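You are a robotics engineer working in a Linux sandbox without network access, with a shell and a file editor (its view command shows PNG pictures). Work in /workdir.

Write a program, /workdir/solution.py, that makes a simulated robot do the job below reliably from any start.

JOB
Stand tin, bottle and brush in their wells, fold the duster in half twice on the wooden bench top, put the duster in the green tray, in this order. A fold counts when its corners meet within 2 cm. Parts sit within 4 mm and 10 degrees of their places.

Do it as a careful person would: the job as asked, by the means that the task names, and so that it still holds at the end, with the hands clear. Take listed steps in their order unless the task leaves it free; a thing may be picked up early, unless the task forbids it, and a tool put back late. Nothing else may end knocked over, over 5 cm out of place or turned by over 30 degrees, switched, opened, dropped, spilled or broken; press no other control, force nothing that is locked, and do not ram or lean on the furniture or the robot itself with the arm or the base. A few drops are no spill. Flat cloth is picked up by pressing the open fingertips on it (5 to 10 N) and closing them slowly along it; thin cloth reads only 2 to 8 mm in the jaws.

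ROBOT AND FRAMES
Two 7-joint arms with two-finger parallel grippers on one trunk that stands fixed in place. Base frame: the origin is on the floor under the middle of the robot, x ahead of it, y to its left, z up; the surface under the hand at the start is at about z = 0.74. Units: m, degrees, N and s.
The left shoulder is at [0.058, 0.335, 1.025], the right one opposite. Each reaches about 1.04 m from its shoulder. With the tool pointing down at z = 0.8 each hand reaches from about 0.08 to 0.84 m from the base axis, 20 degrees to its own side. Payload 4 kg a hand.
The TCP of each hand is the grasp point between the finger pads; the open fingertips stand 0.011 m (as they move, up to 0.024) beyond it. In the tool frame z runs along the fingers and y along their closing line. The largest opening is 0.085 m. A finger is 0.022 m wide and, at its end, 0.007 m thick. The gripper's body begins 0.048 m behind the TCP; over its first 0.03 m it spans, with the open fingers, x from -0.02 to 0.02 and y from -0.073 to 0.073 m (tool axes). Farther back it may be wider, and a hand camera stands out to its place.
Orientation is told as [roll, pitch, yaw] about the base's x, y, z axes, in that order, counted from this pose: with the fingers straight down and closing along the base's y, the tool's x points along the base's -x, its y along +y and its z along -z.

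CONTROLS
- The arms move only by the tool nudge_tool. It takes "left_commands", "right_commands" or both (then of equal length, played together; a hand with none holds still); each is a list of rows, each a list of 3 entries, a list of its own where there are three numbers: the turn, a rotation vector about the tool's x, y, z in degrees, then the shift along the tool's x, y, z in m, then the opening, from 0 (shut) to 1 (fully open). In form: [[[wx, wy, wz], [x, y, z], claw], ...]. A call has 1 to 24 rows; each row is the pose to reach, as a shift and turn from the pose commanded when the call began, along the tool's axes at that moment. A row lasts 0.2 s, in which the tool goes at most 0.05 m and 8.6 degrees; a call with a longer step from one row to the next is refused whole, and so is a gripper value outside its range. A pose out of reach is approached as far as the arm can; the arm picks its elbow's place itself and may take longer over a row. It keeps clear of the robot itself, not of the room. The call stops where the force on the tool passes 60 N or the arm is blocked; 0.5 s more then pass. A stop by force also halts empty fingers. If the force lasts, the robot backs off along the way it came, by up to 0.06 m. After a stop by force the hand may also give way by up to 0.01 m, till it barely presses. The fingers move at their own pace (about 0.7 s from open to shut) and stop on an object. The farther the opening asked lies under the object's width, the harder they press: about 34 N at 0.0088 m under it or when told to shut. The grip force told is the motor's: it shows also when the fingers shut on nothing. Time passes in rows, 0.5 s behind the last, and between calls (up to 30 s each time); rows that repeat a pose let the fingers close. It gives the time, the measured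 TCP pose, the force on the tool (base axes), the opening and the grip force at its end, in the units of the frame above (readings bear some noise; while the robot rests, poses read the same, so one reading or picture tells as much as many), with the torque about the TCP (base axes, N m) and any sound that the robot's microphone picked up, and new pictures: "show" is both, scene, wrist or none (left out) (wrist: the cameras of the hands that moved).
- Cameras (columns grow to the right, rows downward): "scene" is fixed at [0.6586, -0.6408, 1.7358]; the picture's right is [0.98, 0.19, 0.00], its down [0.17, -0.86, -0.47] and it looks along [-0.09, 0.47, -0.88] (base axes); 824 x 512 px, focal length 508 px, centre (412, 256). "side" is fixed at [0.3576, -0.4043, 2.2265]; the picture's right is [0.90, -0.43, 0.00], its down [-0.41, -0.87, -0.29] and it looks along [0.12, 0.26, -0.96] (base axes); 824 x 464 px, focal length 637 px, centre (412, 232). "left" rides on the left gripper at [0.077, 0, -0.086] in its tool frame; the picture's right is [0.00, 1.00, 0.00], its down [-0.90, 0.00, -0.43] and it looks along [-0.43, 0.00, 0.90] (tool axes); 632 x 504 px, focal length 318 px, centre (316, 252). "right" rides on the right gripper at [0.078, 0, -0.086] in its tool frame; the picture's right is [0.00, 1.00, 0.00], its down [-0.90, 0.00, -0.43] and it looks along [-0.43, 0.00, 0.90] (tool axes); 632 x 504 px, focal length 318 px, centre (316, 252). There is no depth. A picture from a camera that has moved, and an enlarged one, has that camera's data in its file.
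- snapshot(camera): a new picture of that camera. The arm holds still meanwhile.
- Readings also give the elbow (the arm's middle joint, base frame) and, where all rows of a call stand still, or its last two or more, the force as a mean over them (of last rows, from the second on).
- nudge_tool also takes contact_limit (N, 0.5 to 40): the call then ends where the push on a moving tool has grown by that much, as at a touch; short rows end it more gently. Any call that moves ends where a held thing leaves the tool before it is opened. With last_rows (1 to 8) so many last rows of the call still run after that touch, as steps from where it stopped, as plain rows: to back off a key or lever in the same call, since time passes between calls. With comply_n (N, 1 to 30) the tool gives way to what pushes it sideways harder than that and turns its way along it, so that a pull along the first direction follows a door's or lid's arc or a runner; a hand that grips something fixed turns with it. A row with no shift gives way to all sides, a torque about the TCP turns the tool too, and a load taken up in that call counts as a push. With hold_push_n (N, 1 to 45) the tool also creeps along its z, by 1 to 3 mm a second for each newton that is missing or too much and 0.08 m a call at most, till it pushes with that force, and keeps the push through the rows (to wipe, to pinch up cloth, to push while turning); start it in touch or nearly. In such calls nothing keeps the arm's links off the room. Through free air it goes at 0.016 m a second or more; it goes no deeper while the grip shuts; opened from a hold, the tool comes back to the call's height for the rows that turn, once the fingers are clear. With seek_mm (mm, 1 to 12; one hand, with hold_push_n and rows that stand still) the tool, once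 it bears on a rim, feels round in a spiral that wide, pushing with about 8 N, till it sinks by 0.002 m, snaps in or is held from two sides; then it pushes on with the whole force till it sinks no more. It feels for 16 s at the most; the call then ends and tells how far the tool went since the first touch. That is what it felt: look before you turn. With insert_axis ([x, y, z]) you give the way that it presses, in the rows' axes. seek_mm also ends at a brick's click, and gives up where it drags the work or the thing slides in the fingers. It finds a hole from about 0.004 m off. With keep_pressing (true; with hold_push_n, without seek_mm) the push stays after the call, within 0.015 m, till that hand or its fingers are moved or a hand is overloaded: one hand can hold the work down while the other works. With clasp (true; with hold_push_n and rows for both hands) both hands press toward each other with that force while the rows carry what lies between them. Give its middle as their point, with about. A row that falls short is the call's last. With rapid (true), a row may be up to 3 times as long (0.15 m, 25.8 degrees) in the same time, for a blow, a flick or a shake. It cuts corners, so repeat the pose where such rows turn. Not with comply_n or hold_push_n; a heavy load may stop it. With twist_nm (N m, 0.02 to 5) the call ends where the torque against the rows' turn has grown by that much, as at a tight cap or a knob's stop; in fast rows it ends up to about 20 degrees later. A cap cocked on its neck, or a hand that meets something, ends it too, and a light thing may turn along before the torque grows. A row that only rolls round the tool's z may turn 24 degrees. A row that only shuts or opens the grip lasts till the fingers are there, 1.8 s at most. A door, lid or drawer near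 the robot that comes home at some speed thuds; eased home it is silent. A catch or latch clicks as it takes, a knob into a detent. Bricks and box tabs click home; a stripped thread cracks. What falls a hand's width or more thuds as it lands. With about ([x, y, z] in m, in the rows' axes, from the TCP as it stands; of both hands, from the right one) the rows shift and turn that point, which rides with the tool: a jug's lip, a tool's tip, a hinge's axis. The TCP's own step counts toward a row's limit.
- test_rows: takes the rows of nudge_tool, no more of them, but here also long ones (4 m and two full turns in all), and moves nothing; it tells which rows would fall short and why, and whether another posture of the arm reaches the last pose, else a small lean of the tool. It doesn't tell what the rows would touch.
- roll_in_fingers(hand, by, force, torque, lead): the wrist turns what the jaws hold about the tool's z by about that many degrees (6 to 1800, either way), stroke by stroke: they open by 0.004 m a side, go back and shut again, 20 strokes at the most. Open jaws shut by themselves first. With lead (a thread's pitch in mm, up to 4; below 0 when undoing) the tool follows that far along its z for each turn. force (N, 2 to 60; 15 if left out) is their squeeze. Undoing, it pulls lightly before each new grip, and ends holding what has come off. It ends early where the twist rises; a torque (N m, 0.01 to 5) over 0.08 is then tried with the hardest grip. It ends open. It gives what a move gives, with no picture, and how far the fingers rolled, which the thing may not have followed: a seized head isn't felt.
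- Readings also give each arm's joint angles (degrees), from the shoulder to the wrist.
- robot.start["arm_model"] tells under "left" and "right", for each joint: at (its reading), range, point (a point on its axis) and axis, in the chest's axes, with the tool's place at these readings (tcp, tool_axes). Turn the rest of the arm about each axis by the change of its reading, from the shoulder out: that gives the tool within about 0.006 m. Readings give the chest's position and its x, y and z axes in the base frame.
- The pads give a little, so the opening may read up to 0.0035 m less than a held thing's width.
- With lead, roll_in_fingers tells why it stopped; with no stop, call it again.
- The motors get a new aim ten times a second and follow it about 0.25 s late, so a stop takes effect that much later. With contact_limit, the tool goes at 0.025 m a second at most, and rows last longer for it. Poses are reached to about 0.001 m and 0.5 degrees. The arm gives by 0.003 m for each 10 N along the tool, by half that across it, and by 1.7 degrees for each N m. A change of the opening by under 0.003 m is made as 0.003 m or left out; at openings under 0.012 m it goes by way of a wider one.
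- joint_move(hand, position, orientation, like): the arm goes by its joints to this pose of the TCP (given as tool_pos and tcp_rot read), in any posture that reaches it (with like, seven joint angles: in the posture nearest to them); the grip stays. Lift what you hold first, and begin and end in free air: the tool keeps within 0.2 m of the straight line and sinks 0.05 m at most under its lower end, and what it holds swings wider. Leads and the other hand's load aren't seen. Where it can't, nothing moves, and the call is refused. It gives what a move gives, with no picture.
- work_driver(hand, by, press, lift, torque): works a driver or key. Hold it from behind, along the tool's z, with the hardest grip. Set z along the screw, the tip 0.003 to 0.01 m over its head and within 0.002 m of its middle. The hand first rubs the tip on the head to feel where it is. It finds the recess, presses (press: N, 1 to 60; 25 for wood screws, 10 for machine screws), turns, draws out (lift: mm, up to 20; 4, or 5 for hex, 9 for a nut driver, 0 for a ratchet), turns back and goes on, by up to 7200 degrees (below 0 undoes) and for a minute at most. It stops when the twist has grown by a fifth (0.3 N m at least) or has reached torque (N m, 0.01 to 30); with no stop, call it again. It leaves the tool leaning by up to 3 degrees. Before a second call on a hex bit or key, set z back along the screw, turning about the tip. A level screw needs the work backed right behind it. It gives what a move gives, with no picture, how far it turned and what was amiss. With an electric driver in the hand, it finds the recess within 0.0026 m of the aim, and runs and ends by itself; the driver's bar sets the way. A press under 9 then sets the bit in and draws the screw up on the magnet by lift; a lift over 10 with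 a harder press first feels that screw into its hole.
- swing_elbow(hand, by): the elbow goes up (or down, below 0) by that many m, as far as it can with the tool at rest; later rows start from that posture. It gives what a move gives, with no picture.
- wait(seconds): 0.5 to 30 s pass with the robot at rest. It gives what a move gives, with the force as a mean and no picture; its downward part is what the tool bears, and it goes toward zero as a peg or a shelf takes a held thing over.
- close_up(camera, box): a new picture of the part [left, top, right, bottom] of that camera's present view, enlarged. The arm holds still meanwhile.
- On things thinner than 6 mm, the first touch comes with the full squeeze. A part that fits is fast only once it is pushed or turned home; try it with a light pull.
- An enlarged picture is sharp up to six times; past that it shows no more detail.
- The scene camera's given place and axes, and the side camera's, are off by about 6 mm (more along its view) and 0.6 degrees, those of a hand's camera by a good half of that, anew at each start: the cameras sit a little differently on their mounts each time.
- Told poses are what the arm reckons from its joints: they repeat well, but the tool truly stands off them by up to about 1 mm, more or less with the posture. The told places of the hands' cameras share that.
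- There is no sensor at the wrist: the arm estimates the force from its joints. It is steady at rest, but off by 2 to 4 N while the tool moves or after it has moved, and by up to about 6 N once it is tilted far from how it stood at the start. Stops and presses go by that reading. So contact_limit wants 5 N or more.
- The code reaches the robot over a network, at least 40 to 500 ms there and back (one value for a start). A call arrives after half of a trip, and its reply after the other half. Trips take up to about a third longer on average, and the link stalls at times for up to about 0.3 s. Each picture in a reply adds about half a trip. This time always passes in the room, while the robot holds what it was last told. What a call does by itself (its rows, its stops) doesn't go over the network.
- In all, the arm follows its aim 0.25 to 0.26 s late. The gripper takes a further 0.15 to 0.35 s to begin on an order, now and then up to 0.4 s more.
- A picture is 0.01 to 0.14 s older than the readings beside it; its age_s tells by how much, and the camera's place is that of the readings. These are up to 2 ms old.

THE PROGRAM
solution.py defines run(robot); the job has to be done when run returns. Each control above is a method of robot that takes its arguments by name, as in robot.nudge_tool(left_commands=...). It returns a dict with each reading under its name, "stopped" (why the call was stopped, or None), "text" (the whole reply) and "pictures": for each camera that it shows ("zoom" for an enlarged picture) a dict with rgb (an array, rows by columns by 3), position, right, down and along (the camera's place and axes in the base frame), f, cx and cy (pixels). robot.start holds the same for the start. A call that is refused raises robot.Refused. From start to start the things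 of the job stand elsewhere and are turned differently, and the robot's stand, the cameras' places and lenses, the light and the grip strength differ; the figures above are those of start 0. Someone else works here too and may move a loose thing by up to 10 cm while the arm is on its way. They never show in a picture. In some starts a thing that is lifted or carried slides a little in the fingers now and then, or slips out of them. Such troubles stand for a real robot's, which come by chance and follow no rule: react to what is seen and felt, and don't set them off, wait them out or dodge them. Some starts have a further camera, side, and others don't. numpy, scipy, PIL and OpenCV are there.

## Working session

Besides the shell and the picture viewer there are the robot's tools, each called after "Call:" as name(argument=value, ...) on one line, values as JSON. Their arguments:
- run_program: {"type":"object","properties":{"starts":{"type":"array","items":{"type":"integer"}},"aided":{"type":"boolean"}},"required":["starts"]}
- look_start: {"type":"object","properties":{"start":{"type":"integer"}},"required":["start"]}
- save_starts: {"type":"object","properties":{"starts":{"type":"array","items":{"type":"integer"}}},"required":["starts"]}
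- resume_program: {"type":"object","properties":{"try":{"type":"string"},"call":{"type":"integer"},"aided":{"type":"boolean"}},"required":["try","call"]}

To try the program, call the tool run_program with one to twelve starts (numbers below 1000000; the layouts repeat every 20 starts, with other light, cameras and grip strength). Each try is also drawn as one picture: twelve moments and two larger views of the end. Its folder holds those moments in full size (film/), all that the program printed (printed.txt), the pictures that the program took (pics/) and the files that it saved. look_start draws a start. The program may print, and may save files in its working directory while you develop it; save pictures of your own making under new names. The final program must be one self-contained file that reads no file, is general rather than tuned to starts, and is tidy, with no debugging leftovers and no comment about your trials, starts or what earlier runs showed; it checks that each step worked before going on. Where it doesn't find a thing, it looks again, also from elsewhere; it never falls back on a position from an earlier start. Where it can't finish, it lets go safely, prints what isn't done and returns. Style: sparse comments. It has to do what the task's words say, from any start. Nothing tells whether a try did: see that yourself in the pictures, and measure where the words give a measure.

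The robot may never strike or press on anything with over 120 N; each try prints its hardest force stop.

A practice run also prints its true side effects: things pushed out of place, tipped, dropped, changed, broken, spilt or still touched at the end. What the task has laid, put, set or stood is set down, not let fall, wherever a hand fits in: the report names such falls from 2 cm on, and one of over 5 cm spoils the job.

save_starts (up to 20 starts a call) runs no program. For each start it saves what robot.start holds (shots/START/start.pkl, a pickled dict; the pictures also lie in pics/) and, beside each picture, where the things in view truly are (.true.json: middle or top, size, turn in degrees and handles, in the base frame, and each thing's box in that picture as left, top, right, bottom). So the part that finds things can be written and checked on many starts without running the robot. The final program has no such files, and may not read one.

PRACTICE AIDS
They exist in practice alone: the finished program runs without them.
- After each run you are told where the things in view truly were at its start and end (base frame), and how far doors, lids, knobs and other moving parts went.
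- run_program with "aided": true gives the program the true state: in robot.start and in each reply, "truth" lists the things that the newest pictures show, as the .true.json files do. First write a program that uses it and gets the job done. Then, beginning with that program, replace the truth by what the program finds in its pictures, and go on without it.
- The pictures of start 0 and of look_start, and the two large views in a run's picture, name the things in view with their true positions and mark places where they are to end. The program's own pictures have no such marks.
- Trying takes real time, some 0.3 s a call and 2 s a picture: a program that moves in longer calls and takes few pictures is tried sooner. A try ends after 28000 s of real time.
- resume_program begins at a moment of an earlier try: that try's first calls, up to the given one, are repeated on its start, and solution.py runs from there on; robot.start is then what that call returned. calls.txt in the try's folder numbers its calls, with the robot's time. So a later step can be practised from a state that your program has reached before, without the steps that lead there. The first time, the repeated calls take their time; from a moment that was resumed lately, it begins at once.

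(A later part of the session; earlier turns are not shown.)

```bash
cd /workdir; cat dev/j.py
```

```text
class Trouble(Exception):
    pass


def reach(gap):
    """How far the fingertips stand beyond the TCP at this opening."""
    return np.sqrt(0.0573 ** 2 - (gap / 2 - 0.005) ** 2) - 0.0328


def hand_spheres(pose):
    half, tip = pose.gap / 2, reach(pose.gap)
    side = [[x, half + 0.004, tip - z, 0.005] for x in (-0.007, 0.007) for z in (0.004, 0.016, 0.028)]
    side += [[0, half + 0.014, tip - 0.042, 0.016], [0, 0.044 + half / 4, -0.06, 0.02], [0.085, 0.018, -0.105, 0.028]]
    body = [[0, 0, -0.074, 0.026], [0.05, 0, -0.14, 0.035], [-0.055, 0, -0.115, 0.026]]
    body += [[0, 0, -z, 0.048] for z in (0.12, 0.17, 0.23, 0.3)]
    spheres = np.r_[side, np.array(side) * [1, -1, 1, 1], body]
    return pose.p + spheres[:, :3] @ pose.axes.T, spheres[:, 3]


def reach_left(hand, pose):
    """How far, about, a pose lies inside what the arm can take."""
    wrist = pose.p - 0.309 * pose.axes[:, 2]
    arm = wrist - [0.058, 0.335 * SIGN[hand], 1.025]
    length, twist = np.linalg.norm(arm), abs(pose.yaw - bearing(arm) - 180 * SIGN[hand])
    return min(length - 0.28, 0.718 - length, np.hypot(*wrist[:2]) - 0.165,
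               (pose.lean @ arm / length + 16) * 0.002, (135 - twist) * 0.002)


def within_reach(hand, pose):
    return reach_left(hand, pose) > 0


def easy_yaw(hand, p, yaw, period=360):
    """The turn, equal to yaw but for whole periods, that lies nearest the middle of the wrist's range."""
    middle = azimuth(hand, p) + 180 * SIGN[hand]
    return middle + wrap(yaw - middle, period)


class Workplace(Arms):
    """The arms with their cameras and what these have seen."""

    def __init__(self, robot):
        super().__init__(robot)
        self.items, self.seated, self.tray, self.cloth = job_items(), [], None, None
        self.mount, self.gains, self.taken_width = {}, {}, 0.0

    def begin(self):
        views = []
        for hand in HANDS:
            picture = self.state['pictures'][hand]
            self.mount[hand] = camera_mount(picture, self.pose(hand), self.width(hand))
            self.gains[hand] = white_balance(View(picture, self.mount[hand]))
            views.append(View(picture, self.mount[hand], self.gains[hand]))
        self.low, self.high = find_bench(views)
        for hand in HANDS:
            if self.state[hand + '_joint angles'][1] < 0:
                self.unwind(hand)
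        self.move_both({h: self.lookout(h, self.station(0.24 * SIGN[h])) for h in HANDS})
        views += [self.look(hand) for hand in HANDS]
        self.low, self.high = find_bench(views)
        for view in views:
            self.spot_tray(view)
            self.spot_items(view)
        cloths = [find_cloth(view, self.on_top, BENCH) for view in views]
        self.cloth = max(filter(None, cloths), key=lambda cloth: cloth.size.prod() * cloth.fill, default=None)

    def is_twisted(self, hand):
        joints = self.state[hand + '_joint angles']
        return joints[1] < -12 or joints[5] < 0 and np.linalg.norm(self.pose(hand).lean) < 21

    def repose(self, hand, pose, posture):
        """Take a free hand to a pose high over the top, with its arm in about this posture."""
        now = self.pose(hand)
        if now.p[2] < 0.98:
            self.move(hand, now.but(p=at(now.p, 1.0)))
        angles = Rotation.from_matrix(pose.axes @ DOWN).as_euler('xyz', degrees=True)
        with suppress(self.robot.Refused):
            self.call('joint_move', hand=hand, position=pose.p.tolist(), orientation=angles.tolist(), like=posture)

    def unwind(self, hand):
        self.repose(hand, Pose([0.36, 0.3 * SIGN[hand], 1.1], 180), ELBOW_UP)

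    def station(self, y):
        return np.array([self.high[0] - 0.21, (self.low[1] + self.high[1]) / 2 + y, BENCH])

    def lookout(self, hand, spot, height=0.35):
        return Pose(at(spot - X * 0.055, BENCH + height), 180 * SIGN[hand], X * 10)

    def look(self, hand):
        return View(self.snap(hand), self.mount[hand], self.gains[hand])

    def search(self, near, found):
        """Look from over a spot, then from other places, till found accepts a picture."""
        spots = [] if near is None else [near, near + [-0.06, 0.06, 0], near - [0.03, 0.08, 0]]
        spots += [self.station(y) - X * back for back in (0, 0.12) for y in (0.26, 0, -0.26)]
        views = (self.overlook(spot, 0.4 if index else 0.35) for index, spot in enumerate(spots))
        return any(view and found(view) for view in views)

    def overlook(self, spot, height):
        spot = at([min(spot[0], self.high[0] - 0.15), spot[1]], BENCH)
        for hand in sorted(HANDS, key=lambda h: np.linalg.norm(self.pose(h).p - spot) + 0.2 * self.is_parked(h)):
            pose = self.lookout(hand, spot, height)
            if within_reach(hand, pose):
                self.go(hand, pose)
                return self.look(hand)
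        return None

    def on_top(self, points, margin=0.0):
        return ((points[..., :2] > self.low + margin) & (points[..., :2] < self.high - margin)).all(-1)

    def on_tray(self, points, margin=0.0):
        return (abs(self.tray.local(points)[..., :2]) < Tray.HALF + margin).all(-1)

    def ground(self, p):
        """The height of what a thing would stand on there; None off the wooden top."""
        if self.tray and self.on_tray(p):
            return BENCH + (Tray.DECK if self.tray.local(p)[0] > 0.062 else Tray.FLOOR)
        return BENCH if self.on_top(p, -0.01) else None

    def spot_tray(self, view):
        tray = find_tray(view, [item for item in self.items if item not in self.seated], self.tray)
        self.tray = tray or self.tray
        for item in self.seated:
            item.foot = self.tray.well(item)
        return tray is not None

    def spot_items(self, view, sought=None):
        """Note where the loose items are; tells whether the sought one is among them."""
        seen = []
        for item in self.items:
            if item not in self.seated:
                score, foot, axis = item.find(view, self.ground, item is sought)
                if score > (0.62 if item is sought else 0.68):
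                    item.foot, item.axis = foot, axis
                    seen.append(item)
        return sought in seen

    def clearance(self, centres, radii, skip=None):
        """The least distance of these spheres from the wall, the things on the top and those beside it."""
        beside = np.maximum(centres[:, 1] - self.high[1], self.low[1] - centres[:, 1])
        gaps = [self.high[0] - centres[:, 0]]
        for start, height in ((0.03, 0.03), (0.1, 0.125)):
            gaps.append(np.hypot(np.maximum(start - beside, 0), np.maximum(centres[:, 2] - BENCH - height, 0)))
        gaps += [item.distance(centres) for item in self.items if item is not skip and item.foot is not None]
        return (np.min(gaps, 0) - radii).min()

    def room(self, hand, poses, skip=None):
        """The hand's least clearance in these poses; below zero also where the arm can't take them."""
        room = 0.006 + 2 * min(reach_left(hand, pose) for pose in poses)
        if room < -0.03:
            return room
        return min(room, self.clearance(*map(np.concatenate, zip(*map(hand_spheres, poses))), skip))

    def parked(self, hand):
        return Pose([0.33, 0.55 * SIGN[hand], 1.0], 200 * SIGN[hand])

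    def is_parked(self, hand):
        return np.linalg.norm(self.pose(hand).p - self.parked(hand).p) < 0.05

    def way(self, hand, pose):
        """Rows that take the empty hand to a pose over the things on the top."""
        now = self.pose(hand)
        if np.linalg.norm(now.p - pose.p) < 0.03 and abs(now.yaw - pose.yaw) < 10:
            return self.trace(now, [pose])
        return self.trace(now, [p.but(p=at(p.p, max(p.p[2], SAFE))) for p in (now, pose)] + [pose])

    def go(self, hand, pose, alone=True):
        """Move one empty hand; if alone, the other one gets out of its way."""
        other = HANDS[hand == 'left']
        for again in (False, True):
            if alone and self.is_twisted(other):
                self.unwind(other)
            if again or self.is_twisted(hand):
                self.unwind(hand)
            tracks = {hand: self.way(hand, pose)}
            if alone and not self.is_parked(other):
                tracks[other] = self.way(other, self.parked(other))
                wait = max(len(tracks[other]) - len(tracks[hand]) + 3, 3)
                tracks[hand] = [self.pose(hand)] * wait + tracks[hand]
            self.play(tracks)
            if self.is_at(hand, pose) and not self.is_twisted(hand):
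                break
        return self.is_at(hand, pose)


class Grip:
    """How a hand holds an item. The hand's lean and the item's axis are told for a yaw of zero.

    The fingertips reach by bite beyond the point that lies so far along that axis from the item's foot.
    """

    def __init__(self, hand, item, lean, axis, along, bite):
        self.hand, self.item, self.lean, self.axis, self.along, self.bite = hand, item, lean, axis, along, bite
        self.offset = Z * (reach(2 * item.radius) - bite) - along * axis @ Pose(X, 0, lean).axes

    @classmethod
    def standing(cls, hand, item, tilt):
        sin, cos = np.sin(np.radians(tilt)), np.cos(np.radians(tilt))
        bite = min(item.height / 6, 0.012)
        return cls(hand, item, -X * tilt, Z, item.tip + 0.011 * sin + bite * cos, bite)

    @classmethod
    def lying(cls, hand, item, lean, axis):
        dip = abs(np.sin(np.radians(lean))) @ [0.011, item.radius + 0.01, 0]
        bite = min(item.radius - 0.003 - dip, 0.008) / np.cos(np.radians(np.linalg.norm(lean)))
        return cls(hand, item, lean, axis, max(item.height * 0.44, 0.024), bite)

    def pose(self, foot, yaw, spare=-0.005):
        pose = Pose(foot, yaw, spin(Z * yaw) @ self.lean, 2 * (self.item.radius + spare))
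        return pose.moved(-pose.axes @ self.offset)

    def way_in(self, foot, yaw, spare):
        return [self.pose(foot, yaw, spare).backed(back) for back in (0, 0.035, 0.07, HOVER)]


def from_top(tilt):
    """Leans and axes of the grips in which an item that has tipped this far can be stood up."""
    ways = product((-50, -35, -20, 0, 20), (tilt, -tilt))
    return [(X * lean, spin(Y * tipped) @ Z) for lean, tipped in ways if -62 < lean + tipped < 45]


def from_above(tilt):
    leans = 0 * X, -X * 20, -X * 35, X * 20, Y * 12, -Y * 12, Y * 22, -Y * 22
    return list(product(leans, (spin(Y * tilt) @ Z, spin(-Y * tilt) @ Z)))


class Stowing(Workplace):
    """Standing the tin, the bottle and the brush in their wells."""

    def best_yaw(self, grip, foot, spare, wanted=None):
        yaws = azimuth(grip.hand, foot) + SIGN[grip.hand] * np.arange(50, 311, 10)
        wanted = yaws.mean() if wanted is None else wanted
        return max((min(self.room(grip.hand, grip.way_in(foot, yaw, spare), grip.item), 0.018)
                    - 2e-5 * abs(yaw - wanted), yaw) for yaw in yaws)

    def free_spots(self, item, near):
        """Level places, nearest first, where an item can be set down."""
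        grid = np.stack(np.meshgrid(np.arange(0.3, 0.8, 0.04), np.arange(-0.5, 0.5, 0.04), BENCH), -1).reshape(-1, 3)
        spots = [p for p in grid[self.on_top(grid, 0.06) & ~self.on_tray(grid, 0.06)] if not self.cloth
                 or (abs((p - self.cloth.centre) @ self.cloth.axes)[:2] > self.cloth.size / 2 + 0.03).any()]
        spots += [self.tray.point([x, y, Tray.FLOOR]) for x in (-0.08, -0.02) for y in (-0.04, 0.04)]
        spots = [p for p in spots if self.clearance(p[None] + Z * 0.02, 0.06, item) > 0]
        return sorted(spots, key=lambda p: np.linalg.norm(p - near))

    def take(self, grip, yaw):
        """Come up to an item by stages, checking that it is still where it was seen, and grip it."""
        hand, item = grip.hand, grip.item

        def pose():
            turn = yaw if item.upright else yaw + wrap(bearing(item.axis) - yaw, 180)
            return grip.pose(item.foot, turn, 0.01)

        for move, back in ((self.go, HOVER), (self.move, 0.045)):
            aim, foot, axis = pose().backed(back), item.foot, item.axis
            move(hand, aim)
            if not self.spot_items(self.look(hand), item):
                item.foot = None
            stayed = item.foot is not None and np.linalg.norm(item.foot - foot) < 0.01 and item.axis @ axis > 0.95
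            if not (stayed and self.is_at(hand, aim)):
                self.move(hand, self.pose(hand).backed(HOVER - back))
                return False
        self.move(hand, pose().backed(0.03), pose(), step=0.015)
        self.play({hand: [pose().but(gap=2 * item.radius + g / 1000) for g in (12, 6, 1, -4, -10, -10, -10)]})
        self.taken_width = self.width(hand)
        if self.has(grip):
            return True
        self.let_go(grip)
        return False

    def has(self, grip):
        return abs(self.width(grip.hand) - 2 * grip.item.radius + 0.0005) < 0.004

    def holds(self, grip):
        """Whether the item is still gripped by the same part; the opening changes where it slides far."""
        return abs(self.width(grip.hand) - self.taken_width) < 0.05 * self.taken_width

    def let_go(self, grip):
        pose = self.pose(grip.hand).but(gap=2 * grip.item.radius + 0.01)
        self.play({grip.hand: [pose.but(gap=pose.gap - 0.006), pose, pose]})
        self.move(grip.hand, pose.backed(0.03), step=0.015)
        self.move(grip.hand, pose.backed(HOVER))

    def carry(self, grip, goal, goal_yaw):
        """Take an item to just over goal, no higher than the things in between require."""
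        hand, item, now = grip.hand, grip.item, self.pose(grip.hand)
        foot = now.p + now.axes @ grip.offset
        count = int(max(np.linalg.norm(goal - foot) / 0.03, abs(goal_yaw - now.yaw) / 7)) + 2
        share = np.linspace(0, 1, count)
        base = BENCH + (0 if item.upright else item.radius)

        def route(moved, turned):
            return [(at(foot + (goal - foot) * m, base), now.yaw + (goal_yaw - now.yaw) * t) for m, t in zip(moved, turned)]

        steps = max((route(share, share), route(np.minimum(share * 1.5, 1), np.maximum(share * 1.5 - 0.5, 0))),
                    key=lambda r: sum(within_reach(hand, grip.pose(p + Z * 0.04, yaw)) for p, yaw in r))

        def clear(index, lift):
            p, yaw = steps[index]
            body = p + Z * lift + spin(Z * yaw) @ grip.axis * np.linspace(item.radius * 0.7, item.height, 4)[:, None]
            slid = body - Z * SLIDE
            if self.on_tray(body, item.radius + 0.02).any() and lift - SLIDE < Tray.RIM:
                return False
            spheres = hand_spheres(grip.pose(p + Z * lift, yaw, 0))
            room = min(self.clearance(*spheres, item), self.clearance(np.r_[body, slid], item.radius, item))
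            return room > (0.012 if 1 < index < count - 2 else 0.004)

        needed = [next((lift for lift in (0.045, 0.06, 0.08, 0.1) if clear(i, lift)), 0.12) for i in range(count)]
        poses = [grip.pose(p + Z * max(needed[max(i - 1, 0):i + 2]), yaw) for i, (p, yaw) in enumerate(steps)]
        rows = self.trace(now, poses + [grip.pose(at(goal, base + min(needed[-1], 0.06)), goal_yaw)], 0.035)
        return all(not self.play({hand: rows[i:i + 2]}) and self.holds(grip) for i in range(0, len(rows), 2))

    def lower(self, grip, goal, yaw):
        """Go down on goal till the item touches; gives how far over goal it then is."""
        self.move(grip.hand, grip.pose(goal + Z * 0.05, yaw), step=0.02)
        self.move(grip.hand, grip.pose(goal - Z * 0.003, yaw), step=0.005, contact_limit=6)
        return self.pose(grip.hand).p[2] - grip.pose(goal, yaw).p[2]

    def set_down(self, grip, spots):
        """Put the held item on the first of these spots that has room for the hand."""
        for spot in spots:
            merit, yaw = self.best_yaw(grip, spot, 0.005, self.pose(grip.hand).yaw)
            if merit > 0.008:
                if self.carry(grip, spot, yaw):
                    self.lower(grip, spot, yaw)
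                return
        raise Trouble(f'there is no place to set the {grip.item.name} down')

    def insert(self, grip):
        hand, item = grip.hand, grip.item
        for _ in range(3):
            well = self.tray.well(item)
            merit, yaw = self.best_yaw(grip, well, 0.005, self.pose(hand).yaw)
            if merit < -0.003 or not self.carry(grip, well, yaw):
                return False
            if not self.spot_tray(self.look(hand)):
                self.move(hand, self.pose(hand).moved(Z * 0.1))
                if not self.spot_tray(self.look(hand)):
                    return False
            elif np.linalg.norm(self.tray.well(item) - well) < 0.008:
                return self.seat(grip, self.tray.well(item), yaw)
        return False

    def seat(self, grip, well, yaw):
        hand, home = grip.hand, grip.pose(well, yaw)
        if self.lower(grip, well, yaw) > 0.003 and self.holds(grip):
            self.move(hand, home.moved(-Z * 0.003), step=0.004, contact_limit=6)
        if self.pose(hand).p[2] > home.p[2] + 0.011 and self.holds(grip):
            self.play({hand: [self.pose(hand)] * 3}, hold_push_n=9, seek_mm=5, insert_axis=(-Z @ home.axes).tolist())
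        return self.pose(hand).p[2] < home.p[2] + 0.013

    def sits(self, item, view):
        well = self.tray.well(item)
        score, foot, _ = item.confirm(view, well, Tray.DECK - Tray.FLOOR)
        return score > 0.55 and np.linalg.norm(foot - well) < 0.004

    def locate(self, item, view):
        """Whether a picture shows the item, be it in its well or elsewhere."""
        if self.spot_tray(view) and self.sits(item, view):
            item.foot, item.axis = self.tray.well(item), Z
            self.seated.append(item)
        return item in self.seated or self.spot_items(view, item)

    def move_standing(self, item):
        """Take a standing item to its well, or into the tray first where no one grip serves both ends."""
        options = []
        for hand, tilt in product(HANDS, (0, 12, 22, 30, 37, 44)):
            grip = Grip.standing(hand, item, tilt)
            take, yaw = self.best_yaw(grip, item.foot, 0.01)
            cost = 1.5e-4 * tilt + 0.003 * (hand == 'left')
            if take > -0.005:
                put, _ = self.best_yaw(grip, self.tray.well(item), 0.005, yaw)
                options.append((min(take, put) - cost, True, grip, yaw))
                if not self.on_tray(item.foot):
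                    put, _ = self.best_yaw(grip, self.tray.middle, 0.005, yaw)
                    options.append((min(take, put) - cost - 0.011, False, grip, yaw))
        if not options:
            raise Trouble(f'no hand gets at the {item.name}')
        _, direct, grip, yaw = max(options, key=lambda option: option[0])
        if not self.take(grip, yaw):
            return
        if not (direct and self.insert(grip)) and self.holds(grip):
            self.set_down(grip, [self.tray.middle] + self.free_spots(item, self.tray.middle))
        self.finish_move(grip)

    def finish_move(self, grip):
        """Let go of an item, but not in the air, and see where it is."""
        item, now = grip.item, self.pose(grip.hand)
        foot = now.p + now.axes @ grip.offset
        height = foot[2] - BENCH - (0 if item.upright else item.radius)
        if height > 0.03 and self.has(grip):
            self.move(grip.hand, now.moved(-Z * height), step=0.005, contact_limit=6)
        self.let_go(grip)
        item.foot = at(foot, self.ground(foot) or BENCH)
        if not self.locate(item, self.look(grip.hand)):
            item.foot = None

    def lying_grip(self, item, foot, turn, ways):
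        """The best of these leans and axes for an item that lies at this bearing: its merit, grip and yaw."""
        options = []
        for hand, (lean, axis) in product(HANDS, ways):
            grip, yaw = Grip.lying(hand, item, lean, axis), easy_yaw(hand, foot, turn - bearing(axis))
            poses = grip.way_in(foot, yaw, 0.01)
            centres, radii = hand_spheres(poses[0])
            room = min(self.room(hand, poses, item), (self.tray.distance(centres) - radii).min(), 0.012)
            awkward = abs(yaw - easy_yaw(hand, foot, 0, 1))
            options.append((room - 1e-4 * np.linalg.norm(lean) - 1e-5 * awkward, grip, yaw))
        return max(options, key=lambda option: option[0], default=(-np.inf, None, None))

    def stand_up(self, item, grip):
        """Turn an item, gripped from its top end, upright and set it down."""
        hand, high = grip.hand, self.pose(grip.hand).moved(Z * (0.12 if self.on_tray(item.foot, 0.03) else 0.06))
        lean = grip.lean + X * item.tilt * np.sign(grip.axis[0])
        grip, item.axis = Grip(hand, item, lean, Z, grip.along, grip.bite), Z
        spots = [spot for spot in self.free_spots(item, high.p) if not self.on_tray(spot)]
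        _, yaw = self.best_yaw(grip, at(high.p, BENCH), 0.005, high.yaw)
        if not self.move(hand, high, grip.pose(high.p, yaw).but(p=high.p + Z * 0.01), step=0.03) and self.holds(grip):
            self.set_down(grip, spots + self.free_spots(item, high.p))

    def lay_aside(self, item, grip):
        """Move a lying item to where a hand can come from its top end."""
        hand = grip.hand
        for spot, turn in product(self.free_spots(item, item.foot)[:40], (180, 120, -120)):
            turn += azimuth(hand, spot)
            goal = spot + Z * item.radius - heading(turn) * grip.along
            yaw = easy_yaw(hand, goal, turn - bearing(grip.axis))
            if (self.lying_grip(item, goal, turn, from_top(90))[0] > 0.004
                    and self.room(hand, grip.way_in(goal, yaw, 0.01), item) > 0.008):
                if self.carry(grip, goal, yaw):
                    self.lower(grip, goal, yaw)
                return

    def move_lying(self, item):
        for ways, deal, least in ((from_top, self.stand_up, -0.002), (from_above, self.lay_aside, -0.008)):
            merit, grip, yaw = self.lying_grip(item, item.foot, bearing(item.axis), ways(item.tilt))
            if merit > least:
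                if self.take(grip, yaw):
                    deal(item, grip)
                    self.finish_move(grip)
                return
        raise Trouble(f'no hand gets at the fallen {item.name}')

    def stand(self, item):
        near = None
        for _ in range(12):
            if not self.tray and not self.search(self.station(-0.26), self.spot_tray):
                raise Trouble('the tray is nowhere to be seen')
            if item.foot is None and not self.search(near, lambda view: self.locate(item, view)):
                raise Trouble(f'the {item.name} is nowhere to be seen')
            if item in self.seated:
                return
            (self.move_standing if item.upright else self.move_lying)(item)
            near = min((self.pose(hand) for hand in HANDS), key=lambda pose: pose.p[2]).backed(-HOVER).p
        raise Trouble(f'the {item.name} does not stand in its well')
```

```bash
cd /workdir; cat dev/v.py dev/f.py; cat dev/e20.py; cat mk.sh lg.sh
```

```text
class View:
    """A picture with its camera's true place and its pixels sorted by colour."""

    def __init__(self, picture, mount=np.zeros(6), gains=1.0):
        axes = np.array([picture[k] for k in ('right', 'down', 'along')]).T
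        self.place = picture['position'] + axes @ mount[:3]
        self.axes = axes @ spin(mount[3:])
        self.focal = picture['f']
        self.centre = np.array([picture['cx'], picture['cy']]) - 0.5
        self.raw, self.gains, self.numbered = picture['rgb'], gains, {}

    @cached_property
    def rgb(self):
        return cv2.GaussianBlur(self.raw.astype(np.float32), (0, 0), 0.7) * np.float32(self.gains)

    @cached_property
    def colours(self):
        hue, sat, value = cv2.split(cv2.cvtColor(self.rgb, cv2.COLOR_RGB2HSV))
        lit = value > 40
        green = (value > 20) & (hue > 70) & (hue < 170) & (sat > 0.2)
        grey = (sat < 0.38) & ~green
        blue = lit & (hue > 185) & (hue < 250) & (sat > 0.15)
        # The duster's sheen dulls and reddens what stands on it.
        dulled = (cv2.blur(np.float32(blue), (61, 61)) > 0.25) & (abs(wrap(hue - 7)) < 17) & (sat > 0.28)
        return {'red': lit & (abs(wrap(hue)) < 15) & (sat > 0.45),
                'orange': lit & ((hue > 16) & (hue < np.where(sat > 0.68, 33, 28.5)) & (sat > 0.6) | dulled),
                'wood': lit & (hue > 27) & (hue < 38) & (sat > 0.39) & (sat < 0.62),
                'yellow': lit & (hue > 37.5) & (hue < 64) & (sat > 0.57),
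                'glare': (value > 150) & (grey | (abs(wrap(hue)) < 24)),
                'dark': grey & (value < 125), 'blue': blue, 'green': green, 'grey': grey}

    def patches(self, colour):
        """Numbered patches of a colour, lettering filled in, but for those that the picture's edge cuts."""
        if colour not in self.numbered:
            numbers, _ = label(binary_fill_holes(binary_opening(self.colours[colour], np.ones((2, 2)))))
            cut = np.r_[numbers[0], numbers[-1], numbers[:, 0], numbers[:, -1]]
            self.numbered[colour] = numbers * ~np.isin(numbers, cut)
        return self.numbered[colour]

    def has(self, colour, pixels):
        return sample(np.float32(self.colours[colour]), pixels) > 0.5

    def project(self, points):
        local = (np.asarray(points) - self.place) @ self.axes
        return local[..., :2] / np.maximum(local[..., 2:], 1e-3) * self.focal + self.centre

    def onto(self, pixels, z):
        flat = (np.asarray(pixels) - self.centre) / self.focal
        rays = flat @ self.axes[:, :2].T + self.axes[:, 2]
        return self.place + rays * (z - self.place[2]) / np.minimum(rays[..., 2:], -1e-3)

    def covers(self, pixels):
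        return ((pixels > 2) & (pixels < np.array(self.raw.shape[1::-1]) - 3)).all(-1)

    def contrast(self, edges, offsets):
        """Colour change across projected edge pieces, at offsets along their normals."""
        along = edges[:, 1] - edges[:, 0]
        normals = along[:, ::-1] * [1, -1] / (np.linalg.norm(along, axis=1, keepdims=True) + 1e-9)
        spots = edges.mean(1)[:, None] + normals[:, None] * offsets[:, None]
        step = sample(self.rgb, spots + normals[:, None] * 0.7) - sample(self.rgb, spots - normals[:, None] * 0.7)
        return np.linalg.norm(step, axis=2) * self.covers(spots), normals


def sample(image, pixels):
    pixels = np.float32(pixels)
    return cv2.remap(image, pixels[..., 0], pixels[..., 1], cv2.INTER_LINEAR)


def pieces(start, end, count):
    points = np.linspace(start, end, count + 1)
    return np.stack([points[:-1], points[1:]], 1)


def ring(radius, z, count=24):
    angles = np.linspace(0, 2 * np.pi, count + 1)
    return np.stack([radius * np.cos(angles), radius * np.sin(angles), np.full(count + 1, z)], 1)


def fit_edges(view, edges, guess, spread, spans):
    """Move a model's projected edges onto those of the picture; also gives which pieces found theirs."""
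    found = guess
    for span in spans:
        offsets = np.arange(-span, span + 0.1, 0.25)
        now = edges(found)
        strength, normals = view.contrast(now, offsets)
        peak = (strength * np.exp(-(offsets / span) ** 2 / 2)).argmax(1)
        top = strength[np.arange(len(peak)), peak]
        near = np.maximum(strength - 0.7 * top[:, None], 0) * (abs(offsets - offsets[peak][:, None]) < 1.6)
        target = now.mean(1) + normals * ((near @ offsets) / (near.sum(1) + 1e-9))[:, None]
        weight = np.clip(top / 12 - 0.3, 0, 1)

        def misses(params):
            return np.r_[((edges(params).mean(1) - target) * normals).sum(1) * weight, 0.2 * (params - guess) / spread]

        result = least_squares(misses, found, loss='cauchy', f_scale=span / 5, x_scale=spread)
        found = result.x
    return found, (weight > 0.3) & (abs(result.fun[:len(weight)]) < 0.8 * weight)


def pad_edges(width):
    one = np.concatenate([pieces([9.6, 7.7, 6], [9.7, 7.7, -23], 12), pieces([9.6, 2.5, 6], [9.9, 2.3, -23], 10),
                          pieces([9.6, 7.2, 9.15], [9.6, 3, 9.15], 6), pieces([9.8, 7.2, -25.85], [9.8, 3, -25.85], 6),
                          pieces([-12.5, 0.9, -25], [-12.3, 0.8, 4], 14), pieces([6, 0.8, 12.1], [-6, 0.8, 12.1], 8)])
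    one = one / 1000 + [0, width / 2, 0]
    return np.concatenate([one, one * [1, -1, 1]])


def camera_mount(picture, pose, width):
    """How far a hand's camera sits off its told place, from where it sees the open finger pads."""
    pads = pose.p + pad_edges(width) @ pose.axes.T
    told = View(picture)

    def score(shift):
        strength, _ = told.contrast(told.project(pads - told.axes @ shift), np.array([-1.5, 0, 1.5]))
        return np.sqrt(strength.max(1)).sum()

    steps = np.arange(-6, 7) * 0.0015
    shift = max(product(steps, steps, steps * 2), key=score)
    mount, _ = fit_edges(told, lambda m: View(picture, m).project(pads), np.r_[shift, 0, 0, 0],
                         np.repeat([0.004, 0.15], 3), (4, 3, 2, 2))
    return mount


def white_balance(view):
    """Channel gains that give the wood its standard colour."""
    grid = np.stack(np.meshgrid(np.arange(0.39, 0.68, 0.005), np.arange(-0.33, 0.28, 0.005), BENCH), -1)[:, :, 0]
    colours = sample(view.rgb, view.project(grid)).reshape(-1, 3)
    red, green, blue = colours.T
    wood = (red > 70) & (red > green) & (green > 1.15 * blue) & (blue > 0.3 * red)
    return np.array([200, 155, 100]) / np.median(colours[wood], 0) if wood.sum() > 100 else 1.0


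def best_rectangle(votes, size, z, yaws):
    """Centre and yaw of the level rectangle that holds most votes; votes are pairs of a view and an image."""
    cell = 0.004
    span = np.arange(-160, 161) * cell
    flat = np.stack(np.meshgrid(span, span, 0), -1)[:, :, 0]
    best = (-np.inf,)
    for yaw in yaws:
        grid = flat @ spin(Z * yaw).T + [0.53, -0.03, z]
        plan = sum(sample(np.float32(image), view.project(grid)) for view, image in votes)
        total = cv2.boxFilter(plan, -1, tuple(int(s / cell / 2) * 2 + 1 for s in size), normalize=False,
                              borderType=cv2.BORDER_CONSTANT)
        if total.max() > best[0]:
            best = total.max(), grid.reshape(-1, 3)[total.argmax()], yaw
    return best[1:]


def find_bench(views):
    votes = [(v, v.colours['wood'] - 0.5 * (v.colours['grey'] & (v.rgb[..., 1] > 110))) for v in views]
    centre, _ = best_rectangle(votes, TOP_SIZE, BENCH, [0])
    return centre[:2] - TOP_SIZE / 2, centre[:2] + TOP_SIZE / 2


class Tray:
    HALF = np.array([0.1425, 0.1005])
    FLOOR, DECK, RIM = 0.004, 0.02, 0.0247

    def __init__(self, x, y, yaw):
        self.origin, self.yaw, self.axes = np.array([x, y, BENCH]), yaw, spin(Z * yaw)

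    def point(self, local):
        return self.origin + np.asarray(local) @ self.axes.T

    def local(self, points):
        return (np.asarray(points) - self.origin) @ self.axes

    def well(self, item):
        return self.point([0.1019, item.well, self.FLOOR])

    @property
    def middle(self):
        return self.point([-0.04, 0, self.FLOOR])

    def distance(self, points):
        """How far points are from the walls and the deck."""
        local = self.local(points)
        outside = (abs(local[:, :2]) - self.HALF).max(1)
        level = np.where(outside > 0, outside, np.minimum(-outside - 0.003, 0.062 - local[:, 0]))
        return np.hypot(np.maximum(level, 0), np.maximum(local[:, 2] - self.RIM, 0))

    def outline(self, eye, margin=0.0):
        """The four sides as seen from eye, in the tray's axes."""
        sides = []
        for axis, side in product((0, 1), (1, -1)):
            ends = np.zeros((2, 3))
            ends[:, axis] = side * (self.HALF[axis] + margin)
            ends[:, 1 - axis] = np.array([1, -1]) * (self.HALF[1 - axis] - 0.008)
            ends[:, 2] = 0 if side * self.local(eye)[axis] > self.HALF[axis] else self.RIM
            sides.append(pieces(*ends, 28))
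        return np.array(sides)

    def deck_edges(self, empty):
        rims = [ring(item.radius + 0.001, self.DECK) + [0.1019, item.well, 0] for item in empty]
        parts = [np.stack([rim[:-1], rim[1:]], 1) for rim in rims]
        return np.concatenate(parts + [pieces([0.0621, -0.09, self.DECK], [0.0621, 0.09, self.DECK], 16)])

    def shows_in(self, view):
        """Whether the green in a picture ends at this outline, on two sides that meet at least."""
        inside, outside = (view.project(self.point(self.outline(view.place, d).mean(2))) for d in (-0.005, 0.005))
        right = (view.has('green', inside) & ~view.has('green', outside) & ~view.has('dark', outside)).sum(1)
        wrong = (view.has('wood', inside) | view.has('green', outside)).sum(1)
        return min(right[:2].max(), right[2:].max()) > 2 and (wrong < 2.5 + 0.2 * right).all()


def fit_tray(view, guess, empty, spans):
    """The tray moved onto the picture's edges, and the share of the deck's edges that were found."""
    deck = guess.deck_edges(empty)
    model = np.concatenate([deck, *guess.outline(view.place)])
    found, hits = fit_edges(view, lambda p: view.project(Tray(*p).point(model)), np.r_[guess.origin[:2], guess.yaw],
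                            np.array([0.01, 0.01, 3]), spans)
    tray = Tray(*found)
    seen = view.has('green', view.project(tray.point(deck.mean(1)))[None])[0]
    return tray, (hits[:len(deck)] & seen).sum() / max(seen.sum(), 12)


def find_tray(view, empty, guess=None):
    if guess is not None:
        tray, _ = fit_tray(view, guess, empty, (7, 4, 2, 2))
        if tray.shows_in(view):
            return tray
    votes = [(view, 1.0 * view.colours['green'] - view.colours['wood'])]
    centre, yaw = best_rectangle(votes, Tray.HALF * 2 + 0.004, BENCH + 0.018, range(0, 180, 3))
    fits = [fit_tray(view, Tray(*centre[:2], yaw + turn), empty, (9, 6, 4, 2, 2)) for turn in (0, 180)]
    tray, quality = max(fits, key=lambda fit: fit[1])
    return tray if quality > 0.6 and tray.shows_in(view) else None


class Shape:
    """A round body known by one colour; its slices are radius and height in mm, twice, and a colour."""

    def __init__(self, colour, slices):
        self.colour = colour
        self.rings = np.array([np.r_[ring(r0, z0), ring(r1, z1)] for r0, z0, r1, z1, _ in slices]) / 1000
        self.marks = [{colour: 1, 'grey': 2, None: 3}[s[4]] for s in slices]
        self.radius, self.height = self.rings[..., 0].max(), self.rings[..., 2].max()
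        self.mark_height = np.mean([r[:, 2] for r, mark in zip(self.rings, self.marks) if mark == 1][-1])

    def outline(self, view, foot, axis, sunk):
        side = unit(np.cross(axis, X if axis[2] > 0.5 else Z))
        return view.project(np.maximum(self.rings, [-1, -1, sunk]) @ [side, np.cross(axis, side), axis] + foot)

    def fit(self, view, placing, guess, steps, sunk=0.0):
        """Move the drawn body onto its colours in the picture; placing turns parameters into foot and axis."""
        pixels = self.outline(view, *placing(guess), sunk).reshape(-1, 2)
        if not view.covers(pixels.mean(0)):
            return (0, *placing(guess))
        margin = 0.02 * view.focal / np.linalg.norm(placing(guess)[0] - view.place)
        corner = pixels.min(0) - margin
        size = np.minimum(np.ptp(pixels, axis=0) + 2 * margin, 600)
        zoom = 220 / size.max()
        grid = np.stack(np.meshgrid(*(np.arange(int(s * zoom) + 1) / zoom for s in size)), -1) + corner
        own = sample(np.float32(view.patches(self.colour) > 0), grid)
        grey = sample(np.float32(view.colours['grey']), grid)
        lit = np.maximum(own, 0.8 * sample(np.float32(view.colours['glare']), grid)) if self.colour == 'red' else own
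        total = own.sum()

        def mismatch(params):
            foot, axis = placing(guess + params * steps)
            slices = np.int32(((self.outline(view, foot, axis, sunk) - corner) * zoom).clip(-1e4, 1e4) * 16)
            order = 1 if (view.place - foot) @ axis > self.height / 2 else -1
            image = np.zeros(own.shape, np.uint8)
            for points, mark in zip(slices[::order], self.marks[::order]):
                cv2.fillConvexPoly(image, cv2.convexHull(points), mark, shift=4)
            mine, pale = image == 1, image == 2
            shared = own[mine].sum()
            overlap = min(lit[mine].sum(), 5 * shared) / (mine.sum() + total - shared + 1)
            overlap *= ((slices > 0) & (slices < size * zoom * 16)).all(-1).mean()
            return 1 - overlap * (0.6 + 0.4 * (grey[pale].mean() if pale.any() else 1))

        count = len(guess)
        best = minimize(mismatch, np.zeros(count), method='Nelder-Mead', options={
            'initial_simplex': np.r_[np.zeros((1, count)), np.eye(count)], 'xatol': 0.03, 'fatol': 0.002})
        foot, axis = placing(guess + best.x * steps)
        return (1 - best.fun) * (view.covers(self.outline(view, foot, axis, sunk)).mean() > 0.97), foot, axis

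    def fit_standing(self, view, foot, sunk=0.0):
        return self.fit(view, lambda p: (at(p, foot[2]), Z), foot[:2], 0.003, sunk)

    def fit_lying(self, view, spot, turn):
        def placing(p):
            return at(p, spot[2]) - heading(p[2]) * self.mark_height, heading(p[2])

        return self.fit(view, placing, np.r_[spot[:2], turn], np.array([0.003, 0.003, 20]))

    def fit_leaning(self, view, pixel, z, turn, tilt):
        """For a body that leans on something, with its lowest point at this height."""
        def placing(p):
            axis = spin(np.cross(Z, heading(p[2])) * p[3]) @ Z
            low = self.rings[..., 2] * axis[2] - np.linalg.norm(self.rings[..., :2], axis=2) * np.hypot(*axis[:2])
            return at(p[:2] - axis[:2] * self.mark_height, z - low.min()), axis

        foot, axis = placing([0, 0, turn, tilt])
        spot = view.onto(pixel, foot[2] + axis[2] * self.mark_height)
        return self.fit(view, placing, np.r_[spot[:2], turn, tilt], np.array([0.003, 0.003, 25, 15]))


class Item(Shape):
    """A thing for a well. tip is how high the fingertips grip it, crown what it looks like from right above."""

    def __init__(self, name, colour, slices, well, tip, crown=None):
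        super().__init__(colour, slices)
        self.name, self.well, self.tip, self.crown = name, well, tip, crown
        self.foot, self.axis = None, Z

    def distance(self, points):
        along = (points - self.foot) @ self.axis
        across = np.linalg.norm(points - self.foot - along[:, None] * self.axis, axis=1)
        beside = across[:, None] - self.rings[..., 0].max(1)
        beyond = np.maximum(along[:, None] - self.rings[..., 2].max(1), -along[:, None])
        return np.hypot(np.maximum(beside, 0), np.maximum(beyond, 0)).min(1)

    @property
    def upright(self):
        return self.tilt < 10

    @property
    def tilt(self):
        return np.degrees(np.arccos(min(self.axis[2], 1)))

    def confirm(self, view, foot, sunk=0.0):
        return max((shape.fit_standing(view, foot, sunk) for shape in (self, self.crown) if shape), key=lambda f: f[0])

    def find(self, view, ground, may_lie):
        """The best match in a picture, standing or fallen: its score, foot and axis. ground gives heights."""
        numbers = view.patches(self.colour)
        areas = np.bincount(numbers.ravel())
        fits = [self.confirm(view, self.foot) if self.foot is not None and self.upright else (0, None, Z)]
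        for number in 1 + np.argsort(-areas[1:])[:4]:
            if areas[number] < 15 or max(fit[0] for fit in fits) > 0.72:
                break
            pixel = np.argwhere(numbers == number).mean(0)[::-1]
            spot = view.onto(pixel, BENCH + self.mark_height)
            z = ground(spot) or ground(view.onto(pixel, BENCH + self.radius))
            if z is None:
                continue
            fits.append(self.fit_standing(view, at(view.onto(pixel, z + self.mark_height), z)))
            if may_lie and fits[-1][0] < 0.72:
                fits += [self.fit_lying(view, view.onto(pixel, z + self.radius), turn) for turn in range(0, 360, 45)]
            if may_lie and max(fit[0] for fit in fits) < 0.72:
                leaning = (self.fit_leaning(view, pixel, BENCH + 0.002, *start)
                           for start in product(range(0, 360, 60), (35, 70)))
                fits += [(score - 0.1, foot, axis) for score, foot, axis in leaning]
        fits = [fit for fit in fits if not fit[0] or ground(fit[1] + fit[2] * self.height / 2)]
        return max(fits, key=lambda fit: fit[0] + 0.08 * (fit[2][2] == 1), default=(0, None, Z))


def job_items():
    tin = [(24.5, 0, 24.5, 28, 'red'), (25, 28, 25, 36, None), (25, 36, 24.5, 36.7, 'grey'), (22.8, 37, 22.8, 37, 'red')]
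    bottle = [(17, 0, 17, 58, 'grey'), (17, 58, 8, 69, 'grey'), (3, 83, 1.5, 98, 'yellow'), (9, 72, 9, 82, 'yellow')]
    brush = [(11, 0, 11, 30, 'orange'), (11, 30, 8.7, 51, 'orange'), (10, 51, 10, 65, None), (10, 65, 10.2, 86, 'grey')]
    return [Item('tin', 'red', tin, -0.0618, 0.020), Item('bottle', 'yellow', bottle, 0.0102, 0.033),
            Item('brush', 'orange', brush, 0.0702, 0.023, Shape('dark', [(10, 65, 10.2, 86, 'dark')]))]


class Cloth:
    """The duster's outline on a level surface: its four corners, anticlockwise from the near left one."""

    def __init__(self, outline, z, whole):
        (x, y), size, turn = cv2.minAreaRect(np.float32(outline[:, :2]))
        self.yaw = wrap(turn, 90)
        self.size = np.array(size if abs(wrap(turn - self.yaw, 180)) < 45 else size[::-1])
        self.centre, self.axes = np.array([x, y, z]), spin(Z * self.yaw)
        local = (outline - self.centre) @ self.axes
        self.corners = outline[[(local[:, :2] @ way).argmax() for way in ((-1, 1), (-1, -1), (1, -1), (1, 1))]]
        self.fill = cv2.contourArea(np.float32(outline[:, :2])) / self.size.prod()
        self.outline, self.whole = outline, whole

    def side(self, index):
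        return self.corners[index % 4], self.corners[(index + 1) % 4]

    def edge(self, start, way):
        """Where a line from start meets the outline."""
        offsets = self.outline - start
        close = (abs(offsets @ np.cross(way, Z)) < 0.025) & (offsets @ way > 0)
        return start + way * np.median(offsets[close] @ way)

    @property
    def folds(self):
        """How often it is folded in half, or None where its outline isn't neat."""
        for folds, shares, fill in ((0, (1, 1), 0.86), (1, (0.5, 1), 0.92), (2, (0.5, 0.5), 0.85)):
            if self.fill > fill and abs(self.size - SIDE * np.array(shares) - 0.006).max() < 0.028:
                return folds
        return None

    def still_lies(self, view, ground):
        """Whether a picture shows, on each side, blue just inside this outline and none just outside it."""
        shares = ((self.outline - self.centre) @ self.axes)[:, :2] / self.size
        sides = np.c_[shares, -shares].argmax(1)
        outward = np.array([X, Y, -X, -Y])[sides] @ self.axes.T
        inside, outside = (view.project(self.outline + outward * d)[None] for d in (-0.01, 0.01))
        wrong = view.has('wood', inside) | view.has('blue', outside) & ground(self.outline + outward * 0.01)
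        right = view.has('blue', inside) & view.has('wood', outside)
        wrong, right = (np.bincount(sides, found[0], 4) for found in (wrong, right))
        return right.sum() > 40 and (wrong < 15 + 0.3 * right).all()


def find_cloth(view, ground, z):
    """The duster; it is whole where neither the picture's edge nor the fingers cut it."""
    rows, columns = np.indices(view.raw.shape[:2])
    blue = view.colours['blue'] & ground(view.onto(np.stack([columns, rows], -1), z))
    contours, _ = cv2.findContours(np.uint8(binary_opening(blue, np.ones((3, 3)))), cv2.RETR_EXTERNAL,
                                   cv2.CHAIN_APPROX_NONE)
    pixels = max(contours, key=cv2.contourArea)[:, 0] if contours else []
    if len(pixels) < 100 or cv2.contourArea(pixels) < 1000:
        return None
    return Cloth(view.onto(pixels, z), z, view.covers(pixels).all() and pixels[:, 1].max() < view.centre[1] + 0.11 * view.focal)

SHIFT,PUSH,INL,INR=0.005,22,0,0
def run(robot):
  try:
    a=Job(robot); a.snap('scene'); a.gap={h:.04 for h in HANDS}
    tl,tr=[a.pose(h).backed(-reach(.04)).p for h in HANDS]
    span=Span((tl+tr)/2,bearing(tl-tr),np.linalg.norm(tl-tr)/2,(180,-180),(10,20),gap=.04)
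    span=span.but(half=span.half-(INL+INR)/2).moved(span.ahead*SHIFT+heading(span.turn)*(INR-INL)/2).raised(.014)
    a.move_both(span); a.pinch(span,PUSH); print(a.state['left_gripper_force'],a.state['right_gripper_force'])
    held=span.but(half=span.half+.001,gap=0); a.move_both(held.raised(.172),step=.025)
    a.lay(HANDS,held.but(p=[.55,.08,BENCH+.011],turn=-10,tilt=(15,35)).drag(SECOND_FOLD))
  except Exception: print(traceback.format_exc())
#!/bin/bash
cd /workdir; cat "$@" > solution.py; python3 -m py_compile solution.py
#!/bin/bash
# logs of the newest run
cd /workdir; date; n=$(ls runs | tail -1 | cut -d_ -f1)
for d in $(ls -d runs/${n}_start* | sort -t t -k3 -n); do echo == $d; grep -v -e '^  ' -e '^$' -e Traceback "${@}" $d/log.txt | cut -c1-420; done
```

```bash
cd /workdir; ls runs/051_start438 runs/043* | head -40; head -c 1500 runs/051_start438/calls.txt; echo; tail -n 5 runs/051_start438/calls.txt | cut -c1-300; cat runs/051_start438/printed.txt | head -30 | cut -c1-400; cat runs/051_start454/log.txt | cut -c1-260 | tail -12
```

```text
runs/043_start11:
calls.txt
film
film.png
log.txt
pics
printed.txt
solution.py

runs/043_start111:
calls.txt
film
film.png
log.txt
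pics
printed.txt
solution.py

runs/043_start131:
calls.txt
film
film.png
log.txt
pics
printed.txt
solution.py

runs/043_start191:
calls.txt
film
film.png
log.txt
pics
printed.txt
solution.py

runs/043_start211:
calls.txt
film
film.png
1 6.1 s nudge_tool
2 7.2 s nudge_tool
3 7.5 s snapshot
4 8.0 s snapshot
5 16.0 s nudge_tool
6 16.3 s snapshot
7 17.8 s nudge_tool
8 18.1 s snapshot
9 19.9 s nudge_tool
10 22.4 s nudge_tool
11 23.6 s nudge_tool
12 24.8 s nudge_tool
13 26.0 s nudge_tool
14 27.4 s nudge_tool
15 28.6 s nudge_tool
16 29.9 s nudge_tool
17 31.2 s nudge_tool
18 32.4 s nudge_tool
19 33.8 s nudge_tool
20 34.9 s nudge_tool
21 35.1 s snapshot
22 36.3 s nudge_tool
23 39.4 s nudge_tool
24 41.9 s nudge_tool
25 43.1 s nudge_tool
26 44.3 s nudge_tool
27 44.6 s snapshot
28 49.6 s nudge_tool
29 51.0 s nudge_tool
30 64.0 s joint_move
31 68.0 s nudge_tool
32 68.3 s snapshot
33 69.7 s nudge_tool
34 70.0 s snapshot
35 71.9 s nudge_tool
36 75.0 s nudge_tool
37 76.3 s nudge_tool
38 77.6 s nudge_tool
39 78.8 s nudge_tool
40 80.2 s nudge_tool
41 81.5 s nudge_tool
42 82.7 s nudge_tool
43 83.9 s nudge_tool
44 85.1 s nudge_tool
45 86.3 s nudge_tool
46 87.5 s nudge_tool
47 88.7 s nudge_tool
48 89.7 s nudge_tool
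49 90.0 s snapshot
50 91.2 s nudge_tool
51 93.8 s nudge_tool
52 95.1 s nudge_tool
53 100.4 s nudge_tool
54 102.4 s nudge_tool
55 103.8 s nudge_tool
56 105.0 s nudge_tool
57 105.2 s snapshot
58 109.5 s nudge_tool
59 109.8 s snapshot
60 111.3 s nudge_tool
61 111.6 s snapshot
62 113.8 s nudge_tool
63 117.0 s nudge_tool
64 118.3 s nudge_tool
65 119.6 s nudge_tool
66 120.8 s nudge_tool
67 122.2 s nudge_tool
68 123.3 s nudge_tool
69 124.5 s nudge_tool
70 125.7 s nudge_tool
71 126.9 s nudge_tool
72 128.1 s nudge_tool
73 12
139 280.1 s nudge_tool
140 281.6 s nudge_tool
141 283.4 s nudge_tool
142 288.3 s nudge_tool
143 288.6 s snapshot
128s brush let go seated w31.6 inhand[  3.4   2.5 109. ] tilt0 z4 well[-0.1  0.6]
132s seen [323.6 311.2] 0.95 yaw5 folds 0 top22
152s pinch w2.4/2.4 top37
161s laid (528 40 90) w2.4/2.4 top21 0-3(-8 1 1) 1-2(-3 0 2) len 319 318
169s seen [159.1 322. ] 0.98 yaw-0 folds 1 top13 0-3(-8 1 1) 1-2(-3 0 2) len 319 318
189s spread 23 43 -56 103 65 62 -108
aim left in 16.0 right in 17.3 top 22.8 along -0.6/-1.0
205s pinch w4.1/4.1 top33 0-3(-9 -2 2) 1-2(-1 1 1) len 280 283
OFF 213s left 181 1 [527. -42. 775.] 180 [-10.   5.] [ 38  46  23  73 -14  76 -14] stopped in row 9 (left hand): the force on the tool passed i stops so far: 1, the hardest at 60 N stopped in row 9 (left hand): the force on the tool passed its limit at 60 N (t
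OFF 213s right 182 0 [389. -48. 772.] -180 [20. 20.] [  21   41  -53  112   82   38 -126] stopped in row 9 (left hand): the force on the tool passed i stops so far: 1, the hardest at 60 N stopped in row 9 (left hand): the force on the tool passed its limit at 
Stopped: the duster could not be laid down. Not done: fold the duster twice, put the duster in the tray
end
```

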